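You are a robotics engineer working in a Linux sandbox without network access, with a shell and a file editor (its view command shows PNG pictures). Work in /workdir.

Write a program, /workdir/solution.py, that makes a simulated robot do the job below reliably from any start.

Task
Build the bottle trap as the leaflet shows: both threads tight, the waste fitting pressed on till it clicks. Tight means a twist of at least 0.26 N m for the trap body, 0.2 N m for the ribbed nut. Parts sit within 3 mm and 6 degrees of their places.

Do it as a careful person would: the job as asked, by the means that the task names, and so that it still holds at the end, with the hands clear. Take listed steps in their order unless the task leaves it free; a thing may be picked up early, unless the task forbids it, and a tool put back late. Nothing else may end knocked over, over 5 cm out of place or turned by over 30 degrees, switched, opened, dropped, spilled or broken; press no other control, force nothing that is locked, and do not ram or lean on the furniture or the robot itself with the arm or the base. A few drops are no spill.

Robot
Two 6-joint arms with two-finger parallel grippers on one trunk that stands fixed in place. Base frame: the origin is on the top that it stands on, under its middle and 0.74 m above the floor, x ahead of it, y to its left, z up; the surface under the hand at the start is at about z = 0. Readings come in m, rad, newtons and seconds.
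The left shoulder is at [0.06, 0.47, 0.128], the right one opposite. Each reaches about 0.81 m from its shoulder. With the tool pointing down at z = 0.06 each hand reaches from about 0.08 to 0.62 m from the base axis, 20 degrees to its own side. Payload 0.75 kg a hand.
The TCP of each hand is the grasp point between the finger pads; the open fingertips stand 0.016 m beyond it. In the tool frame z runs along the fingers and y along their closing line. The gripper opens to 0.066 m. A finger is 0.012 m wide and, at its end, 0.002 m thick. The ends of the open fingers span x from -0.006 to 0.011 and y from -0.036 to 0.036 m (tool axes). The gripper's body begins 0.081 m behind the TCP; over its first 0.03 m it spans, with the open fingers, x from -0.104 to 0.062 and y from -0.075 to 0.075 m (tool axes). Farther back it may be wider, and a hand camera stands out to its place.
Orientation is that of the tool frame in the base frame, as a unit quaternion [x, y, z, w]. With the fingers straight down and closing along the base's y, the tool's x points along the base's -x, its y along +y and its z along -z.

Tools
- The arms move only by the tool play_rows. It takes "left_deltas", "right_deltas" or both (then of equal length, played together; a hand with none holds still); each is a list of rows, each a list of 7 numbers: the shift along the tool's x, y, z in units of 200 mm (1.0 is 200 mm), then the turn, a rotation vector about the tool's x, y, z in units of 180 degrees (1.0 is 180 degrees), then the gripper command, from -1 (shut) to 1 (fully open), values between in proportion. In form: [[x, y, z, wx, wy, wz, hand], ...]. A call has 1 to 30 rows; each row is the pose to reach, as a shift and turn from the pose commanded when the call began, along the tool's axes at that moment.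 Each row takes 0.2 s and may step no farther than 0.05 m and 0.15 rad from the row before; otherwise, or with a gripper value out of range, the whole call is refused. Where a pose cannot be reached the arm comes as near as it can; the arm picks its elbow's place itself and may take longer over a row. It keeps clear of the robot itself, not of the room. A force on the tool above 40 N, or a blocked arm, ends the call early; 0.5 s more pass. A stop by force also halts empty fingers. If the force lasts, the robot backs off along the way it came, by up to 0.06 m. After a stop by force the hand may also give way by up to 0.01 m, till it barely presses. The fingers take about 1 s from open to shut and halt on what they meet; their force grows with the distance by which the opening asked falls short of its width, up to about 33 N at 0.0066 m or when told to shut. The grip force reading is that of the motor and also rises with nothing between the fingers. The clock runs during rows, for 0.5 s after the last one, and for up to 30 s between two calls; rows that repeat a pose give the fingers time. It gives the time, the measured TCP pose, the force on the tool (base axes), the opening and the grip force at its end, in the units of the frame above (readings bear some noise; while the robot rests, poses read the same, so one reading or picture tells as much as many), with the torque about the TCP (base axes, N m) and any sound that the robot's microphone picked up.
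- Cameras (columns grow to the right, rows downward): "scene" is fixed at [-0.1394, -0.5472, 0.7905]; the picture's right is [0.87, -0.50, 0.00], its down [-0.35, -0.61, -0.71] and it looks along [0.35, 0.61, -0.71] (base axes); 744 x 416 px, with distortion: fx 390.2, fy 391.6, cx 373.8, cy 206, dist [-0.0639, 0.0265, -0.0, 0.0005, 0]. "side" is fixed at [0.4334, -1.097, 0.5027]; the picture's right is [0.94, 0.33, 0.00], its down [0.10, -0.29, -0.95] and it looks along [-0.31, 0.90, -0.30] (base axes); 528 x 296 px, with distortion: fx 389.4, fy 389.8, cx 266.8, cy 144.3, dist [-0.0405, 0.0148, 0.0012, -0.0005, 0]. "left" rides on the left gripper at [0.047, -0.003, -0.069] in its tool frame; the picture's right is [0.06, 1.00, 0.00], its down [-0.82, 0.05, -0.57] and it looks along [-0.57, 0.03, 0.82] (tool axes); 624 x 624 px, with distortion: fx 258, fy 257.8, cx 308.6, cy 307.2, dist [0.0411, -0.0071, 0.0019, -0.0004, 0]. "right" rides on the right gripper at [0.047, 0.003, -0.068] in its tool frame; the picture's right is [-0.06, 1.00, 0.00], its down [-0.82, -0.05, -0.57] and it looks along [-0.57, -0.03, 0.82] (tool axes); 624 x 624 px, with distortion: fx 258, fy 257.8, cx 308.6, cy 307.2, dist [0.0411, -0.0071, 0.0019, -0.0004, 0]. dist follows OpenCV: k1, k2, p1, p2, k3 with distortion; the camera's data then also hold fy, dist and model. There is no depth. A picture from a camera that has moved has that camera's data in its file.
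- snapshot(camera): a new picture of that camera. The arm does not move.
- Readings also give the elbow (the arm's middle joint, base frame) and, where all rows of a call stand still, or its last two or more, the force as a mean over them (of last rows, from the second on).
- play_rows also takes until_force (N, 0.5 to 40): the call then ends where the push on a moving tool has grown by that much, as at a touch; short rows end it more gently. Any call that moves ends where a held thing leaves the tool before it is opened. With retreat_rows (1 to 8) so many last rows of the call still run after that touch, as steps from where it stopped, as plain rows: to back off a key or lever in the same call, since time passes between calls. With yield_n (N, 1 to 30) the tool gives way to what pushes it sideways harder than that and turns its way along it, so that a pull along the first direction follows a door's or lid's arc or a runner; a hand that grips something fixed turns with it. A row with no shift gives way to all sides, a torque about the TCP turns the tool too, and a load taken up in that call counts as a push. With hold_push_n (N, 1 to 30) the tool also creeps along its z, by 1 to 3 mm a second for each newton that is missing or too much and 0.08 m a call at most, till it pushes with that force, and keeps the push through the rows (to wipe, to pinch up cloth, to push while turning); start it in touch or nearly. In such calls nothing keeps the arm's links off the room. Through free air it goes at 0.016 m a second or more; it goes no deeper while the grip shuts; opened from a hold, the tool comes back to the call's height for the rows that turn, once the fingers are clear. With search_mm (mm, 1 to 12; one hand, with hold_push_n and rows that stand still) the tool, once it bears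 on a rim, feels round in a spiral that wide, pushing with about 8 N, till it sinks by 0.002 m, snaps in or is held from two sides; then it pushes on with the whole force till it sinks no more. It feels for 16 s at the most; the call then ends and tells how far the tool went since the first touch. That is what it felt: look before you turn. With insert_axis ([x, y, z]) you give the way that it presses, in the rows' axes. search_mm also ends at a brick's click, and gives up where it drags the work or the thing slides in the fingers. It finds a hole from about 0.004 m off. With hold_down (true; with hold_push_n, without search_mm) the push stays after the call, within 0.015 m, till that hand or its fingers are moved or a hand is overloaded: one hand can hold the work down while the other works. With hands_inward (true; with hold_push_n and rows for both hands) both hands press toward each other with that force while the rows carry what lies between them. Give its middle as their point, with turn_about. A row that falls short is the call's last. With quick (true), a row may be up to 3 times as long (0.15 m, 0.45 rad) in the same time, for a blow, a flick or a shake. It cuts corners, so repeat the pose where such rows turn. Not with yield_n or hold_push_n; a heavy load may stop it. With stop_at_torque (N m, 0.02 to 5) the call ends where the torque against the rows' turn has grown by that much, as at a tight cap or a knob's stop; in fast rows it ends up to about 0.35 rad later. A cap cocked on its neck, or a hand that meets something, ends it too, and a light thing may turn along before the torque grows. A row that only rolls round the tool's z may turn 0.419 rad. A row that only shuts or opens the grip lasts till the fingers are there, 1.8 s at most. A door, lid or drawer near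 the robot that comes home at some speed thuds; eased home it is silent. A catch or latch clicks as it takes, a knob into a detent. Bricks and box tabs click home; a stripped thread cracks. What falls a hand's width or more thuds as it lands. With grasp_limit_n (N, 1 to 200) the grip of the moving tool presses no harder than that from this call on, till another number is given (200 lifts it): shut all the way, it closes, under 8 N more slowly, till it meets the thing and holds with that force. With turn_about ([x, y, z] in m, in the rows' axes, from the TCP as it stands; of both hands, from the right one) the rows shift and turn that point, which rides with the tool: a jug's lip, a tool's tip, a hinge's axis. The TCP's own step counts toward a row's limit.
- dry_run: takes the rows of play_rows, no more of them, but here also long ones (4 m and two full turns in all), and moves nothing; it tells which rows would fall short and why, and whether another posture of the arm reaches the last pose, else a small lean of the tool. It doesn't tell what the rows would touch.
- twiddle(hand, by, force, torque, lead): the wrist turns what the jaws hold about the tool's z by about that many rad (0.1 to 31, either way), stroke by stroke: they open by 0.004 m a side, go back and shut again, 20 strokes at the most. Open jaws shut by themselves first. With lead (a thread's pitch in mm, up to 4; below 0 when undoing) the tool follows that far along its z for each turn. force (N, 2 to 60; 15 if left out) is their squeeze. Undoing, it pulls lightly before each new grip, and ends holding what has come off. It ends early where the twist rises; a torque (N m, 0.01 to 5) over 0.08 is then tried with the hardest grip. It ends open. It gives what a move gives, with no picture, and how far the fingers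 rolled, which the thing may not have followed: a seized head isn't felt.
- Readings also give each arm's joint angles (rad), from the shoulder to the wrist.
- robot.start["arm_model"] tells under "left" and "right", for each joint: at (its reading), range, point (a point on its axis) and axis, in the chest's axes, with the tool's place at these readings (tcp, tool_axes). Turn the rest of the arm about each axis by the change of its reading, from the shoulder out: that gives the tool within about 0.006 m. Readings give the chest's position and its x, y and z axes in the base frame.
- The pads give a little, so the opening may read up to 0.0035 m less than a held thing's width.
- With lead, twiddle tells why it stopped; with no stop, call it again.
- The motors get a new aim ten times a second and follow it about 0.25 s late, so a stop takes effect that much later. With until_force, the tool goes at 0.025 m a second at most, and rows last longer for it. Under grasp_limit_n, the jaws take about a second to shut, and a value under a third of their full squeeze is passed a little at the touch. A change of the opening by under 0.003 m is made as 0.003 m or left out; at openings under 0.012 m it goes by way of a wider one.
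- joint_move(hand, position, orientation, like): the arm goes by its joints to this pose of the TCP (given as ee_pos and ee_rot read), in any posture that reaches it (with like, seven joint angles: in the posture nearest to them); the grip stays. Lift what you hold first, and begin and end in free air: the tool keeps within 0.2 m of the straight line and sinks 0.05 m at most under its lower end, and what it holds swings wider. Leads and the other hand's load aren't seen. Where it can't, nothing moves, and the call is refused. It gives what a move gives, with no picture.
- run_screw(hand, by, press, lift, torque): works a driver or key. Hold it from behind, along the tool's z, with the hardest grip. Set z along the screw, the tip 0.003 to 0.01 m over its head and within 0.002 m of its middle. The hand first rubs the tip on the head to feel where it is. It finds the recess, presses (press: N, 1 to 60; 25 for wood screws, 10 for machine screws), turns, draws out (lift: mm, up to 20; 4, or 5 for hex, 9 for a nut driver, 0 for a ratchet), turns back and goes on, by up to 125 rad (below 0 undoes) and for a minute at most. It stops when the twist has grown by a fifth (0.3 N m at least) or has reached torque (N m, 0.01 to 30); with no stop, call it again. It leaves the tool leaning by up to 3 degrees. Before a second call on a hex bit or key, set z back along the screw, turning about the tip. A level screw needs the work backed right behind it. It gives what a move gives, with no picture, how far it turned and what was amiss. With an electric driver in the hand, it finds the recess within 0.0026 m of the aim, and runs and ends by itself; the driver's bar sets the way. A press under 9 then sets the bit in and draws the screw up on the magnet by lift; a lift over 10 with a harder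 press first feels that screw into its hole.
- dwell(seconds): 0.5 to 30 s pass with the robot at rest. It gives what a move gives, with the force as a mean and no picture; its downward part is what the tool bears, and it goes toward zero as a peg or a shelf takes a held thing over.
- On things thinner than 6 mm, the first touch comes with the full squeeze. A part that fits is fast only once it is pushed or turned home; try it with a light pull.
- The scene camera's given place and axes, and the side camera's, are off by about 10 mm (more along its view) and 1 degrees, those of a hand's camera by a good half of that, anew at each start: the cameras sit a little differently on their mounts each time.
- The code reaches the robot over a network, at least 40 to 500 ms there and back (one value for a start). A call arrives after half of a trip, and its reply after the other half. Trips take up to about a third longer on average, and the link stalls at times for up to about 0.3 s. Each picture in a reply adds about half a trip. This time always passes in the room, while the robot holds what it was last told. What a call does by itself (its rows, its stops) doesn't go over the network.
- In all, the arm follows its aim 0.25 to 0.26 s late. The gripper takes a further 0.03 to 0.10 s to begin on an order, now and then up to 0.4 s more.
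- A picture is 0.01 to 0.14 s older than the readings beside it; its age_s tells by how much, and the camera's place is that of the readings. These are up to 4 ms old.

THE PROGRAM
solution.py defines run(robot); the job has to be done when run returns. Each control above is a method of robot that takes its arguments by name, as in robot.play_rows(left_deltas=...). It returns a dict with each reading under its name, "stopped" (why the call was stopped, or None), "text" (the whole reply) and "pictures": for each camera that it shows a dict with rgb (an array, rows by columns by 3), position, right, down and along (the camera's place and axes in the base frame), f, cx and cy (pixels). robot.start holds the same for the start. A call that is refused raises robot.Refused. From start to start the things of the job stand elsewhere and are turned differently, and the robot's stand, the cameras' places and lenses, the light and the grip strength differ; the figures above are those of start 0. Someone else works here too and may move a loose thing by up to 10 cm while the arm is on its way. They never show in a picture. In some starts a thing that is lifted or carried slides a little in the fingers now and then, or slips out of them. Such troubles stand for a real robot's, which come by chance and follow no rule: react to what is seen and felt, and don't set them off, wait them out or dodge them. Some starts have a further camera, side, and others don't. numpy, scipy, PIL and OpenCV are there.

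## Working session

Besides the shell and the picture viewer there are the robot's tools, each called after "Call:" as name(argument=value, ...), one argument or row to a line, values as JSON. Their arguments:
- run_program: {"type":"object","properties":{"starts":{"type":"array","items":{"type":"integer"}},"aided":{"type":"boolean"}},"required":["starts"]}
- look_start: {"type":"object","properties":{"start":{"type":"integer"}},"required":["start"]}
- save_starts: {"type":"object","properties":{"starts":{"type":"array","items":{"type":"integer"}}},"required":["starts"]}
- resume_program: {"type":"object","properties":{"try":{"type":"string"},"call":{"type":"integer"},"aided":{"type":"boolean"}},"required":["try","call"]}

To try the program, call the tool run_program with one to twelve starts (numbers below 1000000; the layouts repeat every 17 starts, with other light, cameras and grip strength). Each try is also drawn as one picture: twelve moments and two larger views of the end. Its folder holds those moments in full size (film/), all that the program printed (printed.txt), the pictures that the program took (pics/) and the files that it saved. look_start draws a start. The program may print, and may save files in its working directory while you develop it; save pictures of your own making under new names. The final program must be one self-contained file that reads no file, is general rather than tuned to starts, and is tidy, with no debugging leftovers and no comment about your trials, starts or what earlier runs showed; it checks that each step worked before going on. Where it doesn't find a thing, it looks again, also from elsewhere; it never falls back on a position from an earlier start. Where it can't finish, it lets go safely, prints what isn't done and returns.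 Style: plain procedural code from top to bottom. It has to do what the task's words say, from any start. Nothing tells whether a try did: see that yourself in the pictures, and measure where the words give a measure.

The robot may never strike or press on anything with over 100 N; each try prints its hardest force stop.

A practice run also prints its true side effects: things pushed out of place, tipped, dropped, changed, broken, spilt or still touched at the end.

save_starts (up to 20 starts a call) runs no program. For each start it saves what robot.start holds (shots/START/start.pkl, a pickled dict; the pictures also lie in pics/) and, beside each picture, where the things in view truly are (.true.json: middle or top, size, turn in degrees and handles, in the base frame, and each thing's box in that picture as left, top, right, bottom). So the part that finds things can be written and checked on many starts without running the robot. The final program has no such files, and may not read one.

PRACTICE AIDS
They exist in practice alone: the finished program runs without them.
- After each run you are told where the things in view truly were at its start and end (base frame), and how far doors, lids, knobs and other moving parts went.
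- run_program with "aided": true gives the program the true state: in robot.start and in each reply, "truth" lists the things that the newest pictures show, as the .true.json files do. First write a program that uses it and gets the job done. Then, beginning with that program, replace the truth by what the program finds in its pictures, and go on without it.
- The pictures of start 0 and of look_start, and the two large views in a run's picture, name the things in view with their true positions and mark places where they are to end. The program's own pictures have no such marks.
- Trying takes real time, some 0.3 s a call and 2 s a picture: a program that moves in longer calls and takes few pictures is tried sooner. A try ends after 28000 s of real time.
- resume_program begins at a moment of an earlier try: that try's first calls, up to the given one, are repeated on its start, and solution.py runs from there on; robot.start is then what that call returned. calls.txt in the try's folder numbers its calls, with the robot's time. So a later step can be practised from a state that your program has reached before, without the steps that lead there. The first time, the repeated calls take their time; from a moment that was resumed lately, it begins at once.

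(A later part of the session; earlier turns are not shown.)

```bash
cd /workdir; ls; ls dev; wc -l dev/*.py; cat dev/mk.sh; cat dev/arm.py
```

```text
__pycache__
dev
pics
runs
shots
solution.py
start0
arm.py
base.py
cal.py
cal1.py
cal_0.pkl
cal_12.pkl
cal_13.pkl
cal_19.pkl
cal_3.pkl
cal_5.pkl
cal_6.pkl
closeups.pkl
dbg.py
e1.py
e2.py
e3.py
e4.py
e5.py
e6.py
eye.py
f1.py
f2.py
f3.py
f4.py
f5.py
f6.py
find.py
job.py
kin0.py
kin1.py
known_12.pkl
lib0.py
lib1.py
mean_12_left.npy
mean_12_right.npy
mean_1_left.npy
mean_1_right.npy
mk.sh
mont.py
off.py
p1.py
p2.py
parts.py
plot.py
r1.py
r2.py
r3.py
r4.py
r5.py
raw.pkl
room.py
sec.pkl
sfm.py
show.py
t1.py
t2.py
t3.py
t4.py
t5.py
   223 dev/arm.py
    18 dev/base.py
    84 dev/cal.py
    45 dev/cal1.py
    38 dev/dbg.py
    23 dev/e1.py
     7 dev/e2.py
    20 dev/e3.py
    11 dev/e4.py
    16 dev/e5.py
    23 dev/e6.py
   136 dev/eye.py
    33 dev/f1.py
    27 dev/f2.py
    10 dev/f3.py
    55 dev/f4.py
    57 dev/f5.py
    28 dev/f6.py
   206 dev/find.py
   127 dev/job.py
    32 dev/kin0.py
    48 dev/kin1.py
    21 dev/lib0.py
   112 dev/lib1.py
    18 dev/mont.py
    24 dev/off.py
    23 dev/p1.py
    13 dev/p2.py
    99 dev/parts.py
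    12 dev/plot.py
    19 dev/r1.py
    37 dev/r2.py
    11 dev/r3.py
    14 dev/r4.py
    40 dev/r5.py
   102 dev/room.py
   101 dev/sfm.py
    11 dev/show.py
     8 dev/t1.py
    21 dev/t2.py
     6 dev/t3.py
    25 dev/t4.py
    14 dev/t5.py
  1998 total
#!/bin/bash
cd /workdir/dev; cat arm.py eye.py cal.py parts.py find.py room.py $( [ -f job.py ] && echo job.py ) dbg.py $1.py > ../solution.py; python3 -m py_compile ../solution.py
import numpy as np
import cv2
from scipy.spatial.transform import Rotation

HANDS = ('left', 'right')
UP = np.array([0.0, 0.0, 1.0])

# ---------------------------------------------------------------- the arms

SHOULDER = {'left': np.array([0.06, 0.47, 0.128]), 'right': np.array([0.06, -0.47, 0.128])}
AXES = np.array([[0, 0, 1], [0, 1, 0], [0, 1, 0], [0, 0, 1], [0, 1, 0], [0, 0, 1.0]])
LINKS = np.array([[0, 0, 0], [0.05955, 0, 0.3], [0, 0, 0.3], [0, 0, 0], [0, 0, 0], [0, 0, 0.1998]])
SIGNS = {'left': np.array([-1, 1, 1, -1, 1, -1]), 'right': np.ones(6)}
LIMITS = np.array([[-3.0, -1.78, 0.06, -3.0, -1.8, -3.0], [3.0, 1.2, 3.05, 3.0, 2.17, 3.0]])

S = {'aim': {}, 'grip': {}, 'cal': {hand: np.zeros(15) for hand in HANDS}}


def turn(vector):
    return cv2.Rodrigues(np.asarray(vector, float))[0]


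def turn_of(matrix):
    return Rotation.from_matrix(matrix).as_rotvec()


def other(hand):
    return HANDS[hand == 'left']


def chain(hand, q):
    """Place, axes and Jacobian of the tool at these joint angles."""
    p, R, points, axes = SHOULDER[hand], np.eye(3), [], []
    for axis, link, angle in zip(AXES, LINKS, q):
        points.append(p)
        axes.append(R @ axis)
        R = R @ turn(axis * angle)
        p = p + R @ link
    axes = np.array(axes)
    return p, R, np.vstack([np.cross(axes, p - np.array(points)).T, axes.T])


def truly(hand, q):
    """The same for joint readings, put right by the calibration."""
    p, R, J = chain(hand, q + S['cal'][hand][:6])
    return p + S['cal'][hand][12:], R, J


def solve(hand, p, R, q):
    """Joint readings, near q, at which the tool truly has this pose."""
    for _ in range(60):
        c, Rc, J = truly(hand, q)
        miss = np.r_[p - c, turn_of(R @ Rc.T)]
        if np.abs(miss).max() < 1e-6:
            break
        step = np.linalg.solve(J.T @ J + 1e-6 * np.eye(6), J.T @ miss)
        q = q + step / max(1, np.abs(step).max() / 0.3)
    return q


def joints(hand):
    """The joint readings, refined by the more finely read tool pose."""
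    now = S['now']
    q = np.array(now[hand + '_joint angles'])[[0, 1, 3, 4, 5, 6]] * SIGNS[hand]
    p, R, J = chain(hand, q)
    miss = np.r_[now[hand + '_ee_pos'] - p, turn_of(Rotation.from_quat(now[hand + '_ee_rot']).as_matrix() @ R.T)]
    weight = np.repeat([1e4, 1e3], 3)
    rows = np.vstack([J * weight[:, None], 2e3 * np.eye(6)])
    return q + np.linalg.lstsq(rows, np.r_[miss * weight, np.zeros(6)], rcond=None)[0]


def pose(hand):
    return truly(hand, joints(hand))[:2]


def bearing(hand, p):
    return np.arctan2(p[1] - SHOULDER[hand][1], p[0] - SHOULDER[hand][0])


def down(yaw, pitch=0.0, lean=0.0):
    """Fingers down, the camera looking toward yaw; pitch swings the fingers that way, lean to its left."""
    return turn([0, 0, yaw]) @ turn([lean, 0, 0]) @ turn([0, -pitch, 0]) @ np.diag([-1.0, 1.0, -1.0])


def wrap(angle, period=2 * np.pi):
    return (angle + period / 2) % period - period / 2


def posture(hand, p, R):
    """Joint readings for a pose, with the elbow up and the forearm unrolled."""
    toward = bearing(hand, p - 0.2 * R[:, 2])
    roll = wrap(toward + np.pi / 2 - np.arctan2(R[1, 1], R[0, 1]))
    return solve(hand, p, R, np.array([toward, 0.2, 1.6, 0.0, 1.2, roll]))


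def call(name, **arguments):
    reply = getattr(S['robot'], name)(**arguments)
    if 'clock' in reply:
        S['now'] = reply
    return reply


def slack(q):
    """By how much each joint trails its aim: the sag under its load, and the play that friction leaves."""
    elbow = 0.05955 * np.cos(q[1]) + 0.3 * np.sin(q[1])
    load = 7.4 * elbow + 11.3 * (elbow + 0.3 * np.sin(q[1] + q[2])) + 0.7 * np.sin(q[1] + q[2] + q[4])
    return 1e-3 * np.array([0, -3.3 - 3.1 * load, -6.5, 0, 0, 0]), 1e-3 * np.array([2.7, 7 + 2 * abs(load), 7.8, 2.6, 3.5, 3.5])


def rows_for(hand, aims):
    p0, R0, _ = chain(hand, S['aim'][hand])
    poses = [chain(hand, aim) for aim in aims]
    return {hand + '_deltas': [[*(R0.T @ (p - p0) / 0.2), *(turn_of(R0.T @ R) / np.pi), S['grip'][hand]] for p, R, _ in poses]}


def play(hand, aims, **options):
    reply = call('play_rows', **rows_for(hand, aims), **options)
    if 'out of reach' in reply['text']:
        reply['stopped'] = reply['stopped'] or 'out of reach'
    S['aim'][hand] = joints(hand) if reply['stopped'] else aims[-1]
    return reply


def follow(hand, path, still=2, **options):
    """Play a path of joint angles, each aim set ahead by the joint's sag and friction."""
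    for first in range(0, len(path), 30 - still):
        part = path[first:first + 30 - still]
        start = q = joints(hand)
        sag, band = slack(q)
        lead = np.clip((S['aim'][hand] - q - sag) / band, -2.0, 2.0)
        way = np.abs(part[-1] - q)
        edge = np.clip(0.75 + way / 0.04, 0, 1)
        aims = []
        for goal in part:
            sense = np.sign(goal - q)
            moving = (np.abs(goal - q) > 0.3e-3) & (way > 0.8e-3)
            lead = np.where(moving & (lead * sense < edge), sense * edge, lead)
            lead = np.where(way > 0.02, np.clip(lead, -1, 1), lead)
            sag, band = slack(goal)
            aims.append(goal + sag + lead * band)
            q = goal
        reply = play(hand, aims + aims[-1:] * still, **options)
        if reply['stopped']:
            break
    return reply


def line(hand, p, R, step=0.025, **options):
    """Move the tool along a straight line."""
    p0, R0 = pose(hand)
    spin = turn_of(R0.T @ R)
    count = int(max(np.linalg.norm(p - p0) / step, np.linalg.norm(spin) / 0.11)) + 1
    path = [joints(hand)]
    for share in np.arange(1, count + 1) / count:
        path.append(solve(hand, p0 + (p - p0) * share, R0 @ turn(spin * share), path[-1]))
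    return follow(hand, path[1:], **options)


def swing(hand, goal, **options):
    """Move by the joints to these joint readings."""
    q = joints(hand)
    poses = [chain(hand, q + (goal - q) * share) for share in np.linspace(0, 1, 21)]
    pace = max(max(np.linalg.norm(b[0] - a[0]) / 0.03, np.linalg.norm(turn_of(a[1].T @ b[1])) / 0.115)
               for a, b in zip(poses, poses[1:]))
    count = int(20 * pace) + 1
    return follow(hand, [q + (goal - q) * k / count for k in range(1, count + 1)], **options)


def nudge(hand, step):
    """Move only the joints that step names, and leave all of them at ease."""
    q = joints(hand)
    sag, band = slack(q)
    rows = int(abs(step[1]) / 0.006) + 1
    push = [q + step * k / rows + sag + np.sign(step) * band for k in range(1, rows + 1)]
    return play(hand, push + push[-1:] * 2 + [q + step + sag] * 2)


def placed(hand, point):
    """Where a point of the tool's frame is, and how it moves with each joint."""
    p, R, J = truly(hand, joints(hand))
    return p + R @ point, J[:3] + np.cross(J[3:].T, R @ point).T


def settle(hand, point, goal, gap=0.0, within=0.0005, tries=10):
    """Work a point of the tool's frame to where the shoulder alone would lower it by gap onto the goal.

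    The wrist does the fine work, since the other joints stick.
    """
    for _ in range(tries):
        p, J = placed(hand, point)
        drop, *wrist = np.linalg.solve(J[:, [1, 3, 4]], goal - p)
        aside, high = np.linalg.norm(J[:2, 3:5] @ wrist), -J[2, 1] * drop - gap
        if aside < within and abs(high) < max(0.0008, gap / 3):
            return True
        if aside > 0.004:
            reply = line(hand, pose(hand)[0] + goal - p + J[:, 1] * gap / J[2, 1], pose(hand)[1])
        else:
            step = np.array([0, -high / J[2, 1] * (abs(high) >= max(0.0008, gap / 3)), 0, *wrist, 0])
            step[3:5] *= np.abs(step[3:5]) * 0.2 > within / 2
            reply = nudge(hand, step)
        if reply['stopped']:
            break
    return False


def sink(hand, depth):
    """Lower the tool by the shoulder alone, which keeps its line best."""
    return nudge(hand, np.array([0, -depth / placed(hand, np.zeros(3))[1][2, 1], 0, 0, 0, 0]))


def fingers(hand, width, rows=3, **options):
    S['grip'][hand] = float(np.clip(width / 0.033 - 1, -1, 1))
    return play(hand, [S['aim'][hand]] * rows, **options)


def sync(hand):
    """Make the commanded pose known, by commanding the one that the arm has."""
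    q = joints(hand)
    aim = q + slack(q)[0]
    p, R, _ = chain(hand, aim)
    call('joint_move', hand=hand, position=list(p), orientation=list(Rotation.from_matrix(R).as_quat()),
         like=list(S['now'][hand + '_joint angles']))
    S['aim'][hand] = aim
```

```bash
cd /workdir; cat dev/job.py; cat dev/dbg.py; cat dev/e5.py
```

```text
# ---------------------------------------------------------------- taking and carrying

def shell(name):
    """Points on a part's outside."""
    angles = np.radians(np.arange(0, 360, 30))
    return np.vstack([carry(inner, np.c_[GIRTH[piece] * np.cos(angles), GIRTH[piece] * np.sin(angles), np.full(12, z)])
                      for piece, inner in PIECES[name] for z in np.linspace(0, HEIGHT[piece], 6)])


def burden(hand):
    """Points on the hand and on what it holds, in the tool's frame."""
    points = hand_points(S['now'][hand + '_grip_width'])
    if hand in S['held']:
        name, T = S['held'][hand]
        points = np.vstack([points, carry(T, shell(name))])
    return points


def travel(hand, p, R):
    """Go up, across and down to a pose, as high as the things on the way call for."""
    p0, R0 = pose(hand)
    points, best = burden(hand), None
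    for height in np.arange(min(p0[2], p[2]), 0.36, 0.015):
        ends = [np.r_[end[:2], max(end[2], height)] for end in (p0, p)]
        if best and not (reachable(hand, ends[0], R0) and reachable(hand, ends[1], R)):
            break
        a, b = solve(hand, ends[0], R0, joints(hand)), posture(hand, ends[1], R)
        swept = np.vstack([carry(frame(*truly(hand, q)[:2]), points) for q in np.linspace(a, b, 24)])
        gap = min(clearance(swept), swept[:, 2].min() - 0.015, 0.025)
        if not best or gap > best[0] + 0.001:
            best = (gap, ends, b)
        if gap >= 0.025:
            break
    _, ends, b = best
    if ends[0][2] > p0[2]:
        line(hand, ends[0], R0)
    reply = swing(hand, b)
    return line(hand, p, R) if ends[1][2] > p[2] else reply


def around(name):
    return [(part, T) for part, T in S['things'].items() if part in PIECES and part != name]


def sight(hand, name, span=0.008, view=None):
    """Look at a standing part and put its place right; gives the share of its outline that was found."""
    view = view or look(hand)
    others = around(name)
    if hand in S['held']:
        others.append((S['held'][hand][0], tool(view) @ S['held'][hand][1]))
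    T, share = locate(name, [S['things'][name]], view, (span, span, 0), [0.002, 0.002, 0.0005, 0, 0, 0.1 * (name == 'body')], others)
    print('   sight', name, mm(T[:3, 3]), 'moved', mm(T[:3, 3] - S['things'][name][:3, 3]), round(share, 2))
    S['things'][name] = T
    return share


def inspect(hand, view=None):
    """See how the part sits in the fingers; gives the share of its outline that was found."""
    name, T = S['held'][hand]
    view = view or look(hand)
    P, share = locate(name, [T], view, (0.004, 0.004, 0.004), (0.002, 0.002, 0.002, 0.05, 0.05, 0.1 * (name == 'body')), held=True)
    print('   held', name, mm(P[:3, 3]), 'tilt', np.degrees(P[:2, 2]).round(1), 'moved', mm(P[:3, 3] - T[:3, 3]), round(share, 2))
    S['held'][hand] = name, P
    return share


def grasp_axes(hand, name, p, width, yaws, pitch=0.0):
    """The tool's axes for coming down on a place, with the most room round the hand."""
    def merit(yaw):
        R = down(bearing(hand, p) + yaw, pitch)
        points = carry(frame(p, R), hand_points(width))
        return min(*[clearance(points + UP * lift, [name]) for lift in (0, 0.03, 0.06)], 0.02) - 0.002 * abs(yaw)
    for yaw in sorted(yaws, key=merit, reverse=True):
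        R = down(bearing(hand, p) + yaw, pitch)
        if reachable(hand, p, R):
            print('   yaw', round(np.degrees(yaw)), 'merit', round(merit(yaw), 4))
            return R


def take(hand, name, height, width=0.0, yaws=np.radians(np.arange(-120, 121, 10)), pitch=0.0, opening=0.066, aside=0.0, forward=0.0):
    """Take a standing part, with the TCP this high above its base."""
    R = grasp_axes(hand, name, S['things'][name][:3, 3] + UP * height, opening, yaws, pitch)
    point = np.array([forward, aside, 0.0])
    fingers(hand, 0.066)
    travel(hand, S['things'][name][:3, 3] + UP * (HEIGHT[name] + 0.035), R)
    sight(hand, name)
    line(hand, S['things'][name][:3, 3] + UP * (max(height, HEIGHT[name] + 0.016) + 0.008) - R @ point, R)
    sight(hand, name, 0.003)
    if opening < 0.066:
        fingers(hand, opening, 6)
    goal = S['things'][name][:3, 3] + UP * height
    p = goal - R @ point
    line(hand, p, R, 0.004)
    ok = settle(hand, point, goal, within=0.0007)
    print('   miss', mm(placed(hand, point)[0] - goal), ok)
    T = np.linalg.inv(frame(*pose(hand))) @ S['things'].pop(name)
    T[1, 3] += aside - carry(T, UP * height)[1]
    S['held'][hand] = name, T
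    fingers(hand, width, 6)
    rep(hand, 'shut')
    return p, R


def tool_for(hand, p, yaw=0.0, lean=0.0):
    """The tool's pose that stands the held part on p, upright but for a lean toward the tool's side."""
    T = S['held'][hand][1]
    R = down(bearing(hand, p) + yaw)
    axis = R @ T[:3, 2]
    pivot = np.cross(axis, UP)
    R = turn(R[:, 0] * lean) @ turn(pivot / np.sinc(np.arccos(min(axis[2], 1)) / np.pi)) @ R
    return p - R @ T[:3, 3], R


def let_go(hand, opening=0.066):
    name, T = S['held'].pop(hand)
    S['things'][name] = frame((frame(*pose(hand)) @ T)[:3, 3], turn([0, 0, np.arctan2(*(pose(hand)[1] @ T[:3, 0])[1::-1])]))
    fingers(hand, opening, 5)


def join(name, level):
    """From now on the part counts as a piece of the stack that stands on the cup."""
    T = np.linalg.inv(S['things']['cup']) @ S['things'].pop(name)
    T = frame(UP * level, turn(UP * np.arctan2(T[1, 0], T[0, 0])))
    PIECES['cup'] = PIECES['cup'] + [(piece, T @ inner) for piece, inner in PIECES[name]]
    S['pieces'] = PIECES['cup']


import pickle,os,glob
np.set_printoptions(precision=3,suppress=True,linewidth=200)
LOG=[]; TRUTH={}; N=[0]
_call=call; _look=look
def call(name,**kw):
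    r=_call(name,**kw); N[0]+=1
    TRUTH.update({t['name']:t for t in r.get('truth',[])})
    if 'clock' in r and (r['stopped'] or extras(r)): print('   !',N[0],name,r['stopped'] or '',*extras(r))
    return r
def extras(r): return [l for l in r['text'].split('\n') if l.strip() and not l.startswith(('left_','right_','chest','clock','left joints','right joints','stops so far'))]
def look(h):
    v=_look(h); LOG.append(dict(v,n=N[0],truth=dict(TRUTH),cal={k:c.copy() for k,c in S['cal'].items()})); return v
def rep(h,tag=''):
    r=S['now']; p,R=pose(h)
    print(f"#{N[0]} {r['clock']:.0f}s {tag} {h} p",np.round(p*1000,1),'z',np.round(np.degrees(R[:2,2]),1),'q5',round(joints(h)[5],2),'F',r[h+'_force'],'T',r[h+'_wrist_torque'],'w',r[h+'_grip_width'],'g',r[h+'_gripper_force'])
def TT(n): return [v for k,v in TRUTH.items() if n in k and 'tray' not in k][0]
def tell(*names):
    call('snapshot',camera='scene')
    for n in names:
        t=TT(n); print('   TRUTH',n,t['centre'],'yaw',t['yaw'],'tilt',t['tilt'],t['foot_top_z'],{k:v for k,v in t.items() if k not in('name','centre','yaw','tilt','foot_top_z','size','box')} or '')
def slim(o):
    if isinstance(o,dict): return {k:slim(v) for k,v in o.items() if k not in ('robot','smooth','free','solid','pictures','now')}
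    if isinstance(o,(list,tuple)): return type(o)(slim(v) for v in o)
    return o
def checkpoint(tag):
    call('dwell',seconds=0.5)
    pickle.dump((slim(S),N[0],TRUTH),open(f'state_{tag}.pkl','wb')); print('CHECKPOINT',tag,'call',N[0])
def restore(robot,run,tag):
    s,N[0],t=pickle.load(open(glob.glob(f'/workdir/runs/{run}/state_{tag}.pkl')[0],'rb')); S.update(s); TRUTH.update(t)
    S['robot'],S['now']=robot,robot.start
    PIECES['cup']=S.get('pieces',PIECES['cup'])
def end(): pickle.dump((slim(LOG),slim({k:v for k,v in S.items() if k!='survey'})),open('log.pkl','wb'))
D=np.radians
def mm(v): return np.round(np.array(v)*1000,1)
def lag(h):
    q=joints(h); sag,band=slack(q); print('      q',q,'aim-q-sag',mm(S['aim'][h]-q-sag),'band',mm(band))
def run(robot):
  try:
    restore(robot,'025_start5','ring')
    h='left'; join('ring',0.036); sight(h,'cup')
    p,R=take(h,'body',0.081)
    line(h,p+UP*0.03,R,0.01); inspect(h); tell('body')
    p,R=tool_for(h,S['things']['cup'][:3,3]+UP*0.062,yaw=D(80))
    travel(h,p-R[:,0]*0.045,R); v=look(h); inspect(h,v); sight(h,'cup',view=v)
    top=S['things']['cup'][:3,3]+UP*0.048; pt=S['held'][h][1][:3,3]
    line(h,*tool_for(h,top+UP*0.012,yaw=D(80)))
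    line(h,*tool_for(h,top+UP*0.004,yaw=D(80)),0.004)
    print(settle(h,pt,top,0.003,0.0004),mm(placed(h,pt)[0]-top)); tell('body','cup')
    for k in range(3): sink(h,0.006); print(mm(placed(h,pt)[0]-top)); rep(h); tell('body','cup')
    checkpoint('set')
    r=call('twiddle',hand=h,by=3.0,force=20,lead=3.0); rep(h); tell('body','cup')
  finally: end()
```

```bash
cd /workdir; cat dev/eye.py dev/parts.py
```

```text
# ---------------------------------------------------------------- the hand cameras

def frame(p, R=np.eye(3)):
    T = np.eye(4)
    T[:3, :3], T[:3, 3] = R, p
    return T


def carry(T, points):
    return points @ T[:3, :3].T + T[:3, 3]


def shifted(T, x):
    """The pose T moved by x[:3] and turned by x[3:] about its own place, both in its own axes."""
    return T @ frame(x[:3], turn(x[3:]))


def learn_mounts(start):
    S['mount'] = {}
    for hand in HANDS:
        picture = start['pictures'][hand]
        axes = np.array([picture['right'], picture['down'], picture['along']]).T
        given = frame(picture['position'], Rotation.from_matrix(axes).as_matrix())
        S['mount'][hand] = np.linalg.inv(frame(*chain(hand, joints(hand))[:2])) @ given


def mount(hand):
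    """The camera in the tool's frame."""
    T, cal = S['mount'][hand], S['cal'][hand]
    return frame(T[:3, 3] + cal[6:9], turn(cal[9:12]) @ T[:3, :3])


def tool(view):
    return frame(*truly(view['hand'], view['q'])[:2])


def camera(view):
    return tool(view) @ mount(view['hand'])


def make_view(hand, picture, q, width):
    lens = (picture['f'], picture.get('fy', picture['f']), picture['cx'], picture['cy'], picture.get('dist', np.zeros(5)))
    return {'hand': hand, 'q': q, 'width': width, 'lens': lens, 'rgb': picture['rgb']}


def look(hand):
    call('dwell', seconds=1.0)
    picture = call('snapshot', camera=hand)['pictures'][hand]
    return make_view(hand, picture, joints(hand), S['now'][hand + '_grip_width'])


def project(view, points):
    """Pixels of points given in the camera's frame."""
    fx, fy, cx, cy, (k1, k2, p1, p2, _) = view['lens']
    depth = np.maximum(points[..., 2], 1e-3)
    x, y = points[..., 0] / depth, points[..., 1] / depth
    r2 = np.minimum(x * x + y * y, 4.0)
    k = 1 + k1 * r2 + k2 * r2 * r2
    return np.stack([fx * (x * k + 2 * p1 * x * y + p2 * (r2 + 2 * x * x)) + cx,
                     fy * (y * k + p1 * (r2 + 2 * y * y) + 2 * p2 * x * y) + cy], -1)


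def sample(image, pixels):
    pixels = np.clip(pixels, -10, 2000).astype(np.float32)
    return cv2.remap(image, pixels[..., 0], pixels[..., 1], cv2.INTER_LINEAR)


def normals(view, points, tangents):
    """Pixels of edge points, and the edges' normals in the picture."""
    pixels = project(view, points)
    along = project(view, points + 1e-4 * tangents) - pixels
    along /= np.linalg.norm(along, axis=-1, keepdims=True) + 1e-12
    return pixels, np.stack([-along[..., 1], along[..., 0]], -1)


def seek_edges(view, pixels, across, reach, polarity):
    """How far along its normal each point's edge lies, and how distinct it is (0 to 1)."""
    if 'smooth' not in view:
        view['smooth'] = cv2.GaussianBlur(view['rgb'].astype(np.float32), (0, 0), 0.6)
    step = 0.5 if reach < 8 else 1.0
    offsets = np.arange(-reach - 2 * step, reach + 2.1 * step, step)
    grid = pixels[:, None] + offsets[:, None] * across[:, None]
    along = (across[:, ::-1] * [1, -1])[:, None]
    profile = sum(sample(view['smooth'], grid + k * along) for k in (-1.2, 0, 1.2)) / 3
    slope = (profile[:, 2:] - profile[:, :-2]) / (2 * step)
    slope = polarity * slope.mean(-1) if polarity else np.sqrt((slope ** 2).mean(-1))
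    before, middle, after = slope[:, :-2], slope[:, 1:-1], slope[:, 2:]
    contrast = middle / (profile[:, 2:-2].mean(-1) + 40)
    merit = np.sqrt(np.maximum(contrast, 0)) * (middle >= before) * (middle > after) / (1 + (offsets[2:-2] / reach) ** 2)
    best = np.arange(len(pixels)), merit.argmax(1)
    bend = np.maximum(2 * middle[best] - before[best] - after[best], 1e-6)
    shift = offsets[2:-2][best[1]] + step * np.clip(0.5 * (after[best] - before[best]) / bend, -0.5, 0.5)
    clear = (merit[best] > 0) * contrast[best] ** 2
    return shift, clear / (clear + (0.08 if polarity else 0.03) ** 2)


def fit(x, spread, staged, outlines, reaches, centre=None):
    """Adjust x until the outlines lie on the edges in the pictures.

    staged(x) gives, for each sighting, the thing's pose in the camera's frame; outlines(poses) gives its view, edge
    points, their tangents and their polarity. Returns x and, for each sighting, the share of its outline that was found.
    """
    centre = x.copy() if centre is None else centre
    free = np.eye(len(x))[np.array(spread) > 0]
    spread = free @ spread
    for reach in reaches:
        poses = staged(x)
        found = []
        for T, (view, points, tangents, polarity) in zip(poses, outlines(poses)):
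            if len(points) < 6:
                found.append(None)
                continue
            pixels, across = normals(view, carry(T, points), tangents @ T[:3, :3].T)
            shift, clear = seek_edges(view, pixels, across, reach, polarity)
            found.append((view, points, across, (pixels * across).sum(1) + shift, clear))
        nudged = [staged(x + 1e-5 * unit) for unit in free]
        rates = [np.array([(moved[k] - T)[:3] for moved in nudged]) / 1e-5 for k, T in enumerate(poses)]
        for scale in np.geomspace(reach / 2, max(0.6, reach / 8), 4):
            H, g, shares = np.diag(spread ** -2.0), free @ (centre - x) / spread ** 2, []
            for T, rate, match in zip(staged(x), rates, found):
                if match is None:
                    shares.append(0.0)
                    continue
                view, points, across, goal, clear = match
                seen = carry(T, points)
                miss = goal - (project(view, seen) * across).sum(1)
                pull = np.c_[across, -(across * seen[:, :2]).sum(1) / seen[:, 2]] * view['lens'][0] / seen[:, 2:]
                J = (pull[:, :, None] * np.c_[points, np.ones(len(points))][:, None]).reshape(-1, 12) @ rate.reshape(-1, 12).T
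                weight = clear / (1 + (miss / scale) ** 2) ** 2
                trust = weight / (scale ** 2 * (2 + len(points) / 60))
                H, g = H + J.T @ (J * trust[:, None]), g + J.T @ (miss * trust)
                shares.append(float(np.mean(clear / (1 + (miss / 1.2) ** 4))))
            x = x + np.linalg.solve(H, g) @ free
    return x, shares


# ---------------------------------------------------------------- the parts

# Sections through the parts' walls: (radius, height) in mm, outward along the base and up the outside.
SECTIONS = {
    'cup': [(0, 0), (25.8, 0), (28.2, 3.7), (28, 35.8), (24, 35.8), (23.8, 47.8), (21, 46.9), (21, 5.4), (0, 5.4)],
    'ring': [(24.9, 0), (28.3, 0), (28.5, 4), (24.7, 4)],
    'body': [(24.6, 0), (28.6, 0), (28.6, 16.5), (28.1, 17), (28.1, 58), (26.6, 62), (19.3, 63.5), (19.3, 78), (16.4, 78),
             (16.4, 58), (24.6, 58)],
    'outlet': [(13, 22), (16, 22), (16, 55.5), (13, 55.5)],
    'tube': [(13.1, 0), (16.1, 0), (16.1, 69.8), (19, 69.8), (19, 72.5), (16.1, 72.5), (16.1, 125), (13.1, 124.4)],
    'washer': [(16.9, 0), (19.3, 0), (19.5, 6), (16.5, 6)],
    'nut': [(20.2, 0), (24.5, 0), (24.6, 26), (16.5, 26), (17, 22.4), (20.2, 22.4)],
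    'fitting': [(16.6, 0), (20.1, 0), (20.1, 20), (23.2, 29), (23.4, 42), (29, 43), (29.1, 44.3), (22.6, 46), (20.4, 42),
                (20.4, 30), (13, 30), (13, 22), (16.4, 22)],
    'strainer': [(0, 0), (19.5, 0), (19.5, 8), (18.2, 10), (6.5, 10), (6.5, 33), (5.8, 34), (0, 34)],
}
MARKS = {'tube': [(16.1, 100.5), (16.1, 103)]}
OUTLET = frame([0, 0, 0.036], turn([0, np.pi / 2, 0]))
PIECES = {name: [(name, np.eye(4))] for name in SECTIONS}
PIECES.update(barrel=[('body', np.eye(4))], body=[('body', np.eye(4)), ('outlet', OUTLET)])
GRAIN = 0.00025


def solid(name):
    """The section as a raster, a little shrunk, for telling what it hides."""
    rasters = S.setdefault('solid', {})
    if name not in rasters:
        raster = np.zeros((520, 130), np.uint8)
        cv2.fillPoly(raster, [np.int32(np.round(1e-3 * np.array(SECTIONS[name]) / GRAIN + [0, 2]))], 1)
        rasters[name] = cv2.erode(raster, np.ones((3, 3), np.uint8))
    return rasters[name]


def blocked(name, points, eye):
    """Which of these points the piece hides from the eye, all in the piece's frame."""
    height = 1e-3 * max(z for _, z in SECTIONS[name])
    ray = eye - points
    length = np.linalg.norm(ray, axis=1, keepdims=True)
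    ray = ray / length
    middle = UP * height / 2
    bound = np.hypot(height / 2, 0.03)
    nearest = ((middle - points) * ray).sum(1)
    near = np.flatnonzero((np.linalg.norm(points + nearest[:, None] * ray - middle, axis=1) < bound) & (nearest > -bound))
    hidden = np.zeros(len(points), bool)
    if len(near):
        steps = np.maximum(nearest[near] - bound, 0.0008)[:, None] + np.arange(0, 2 * bound, 0.0012)
        path = points[near, None] + np.minimum(steps, length[near])[..., None] * ray[near, None]
        cells = np.stack([np.hypot(path[..., 0], path[..., 1]), path[..., 2]], -1) / GRAIN + [0, 2]
        hidden[near] = sample(solid(name), cells).any(1)
    return hidden


def contours(name, eye, gap):
    """Points and tangents of a piece's rims and flanks as seen from the eye, about gap apart."""
    section = 1e-3 * np.array(SECTIONS[name], float)
    walls = np.roll(section, -1, 0) - section
    outward = walls[:, ::-1] * [1, -1] / np.linalg.norm(walls, axis=1, keepdims=True)
    distance, toward = np.hypot(eye[0], eye[1]), np.arctan2(eye[1], eye[0])
    rims = [(corner, outward[k - 1], outward[k]) for k, corner in enumerate(section) if corner[0] > 0]
    rims += [(1e-3 * np.array(mark), np.array([1.0, 0.0]), np.array([1.0, 0.0])) for mark in MARKS.get(name, [])]
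    points, tangents = [], []
    for (r, z), before, after in rims:
        angles = np.linspace(0, 2 * np.pi, max(16, int(2 * np.pi * r / gap)), endpoint=False)
        facing = [nr * (distance * np.cos(angles - toward) - r) + nz * (eye[2] - z) > 0 for nr, nz in (before, after)]
        convex = before[0] * after[1] - before[1] * after[0] > 0
        sharp = before @ after < 0.6 or before @ after == 1
        angles = angles[(facing[0] & facing[1] & sharp) | ((facing[0] ^ facing[1]) & convex)]
        points.append(np.c_[r * np.cos(angles), r * np.sin(angles), np.full(len(angles), z)])
        tangents.append(np.c_[-np.sin(angles), np.cos(angles), np.zeros(len(angles))])
    for start, wall, (nr, nz) in zip(section, walls, outward):
        count = int(np.linalg.norm(wall) / gap)
        grazing = (nr * start[0] - nz * (eye[2] - start[1])) / (nr * distance) if nr > 0.3 else 1
        if count and abs(grazing) < 1:
            r, z = (start + (np.arange(count)[:, None] + 0.5) / count * wall).T
            for angle in toward + np.array([-1, 1]) * np.arccos(grazing):
                points.append(np.c_[r * np.cos(angle), r * np.sin(angle), z])
                tangents.append(np.tile([-nz * np.cos(angle), -nz * np.sin(angle), nr], (count, 1)))
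    return np.vstack(points), np.vstack(tangents)


def part_outline(view, name, T, others=(), spacing=3.0):
    """The visible edges of a part whose pose in the camera's frame is T; others are (name, T) of parts that may hide it."""
    eye = np.linalg.inv(T)[:3, 3]
    gap = max(0.0012, spacing * np.linalg.norm(eye) / view['lens'][0])
    points, tangents = [], []
    for piece, inner in PIECES[name]:
        p, t = contours(piece, carry(np.linalg.inv(inner), eye), gap)
        points.append(carry(inner, p))
        tangents.append(t @ inner[:3, :3].T)
    points, tangents = np.vstack(points), np.vstack(tangents)
    seen = carry(T, points)
    keep = (seen[:, 2] > 0.02) & unhidden(view, project(view, seen))
    for part, where in [(name, T), *others]:
        for piece, inner in PIECES[part]:
            back = np.linalg.inv(where @ inner)
            keep[keep] = ~blocked(piece, carry(back, seen[keep]), back[:3, 3])
    return view, points[keep], tangents[keep], 0
```

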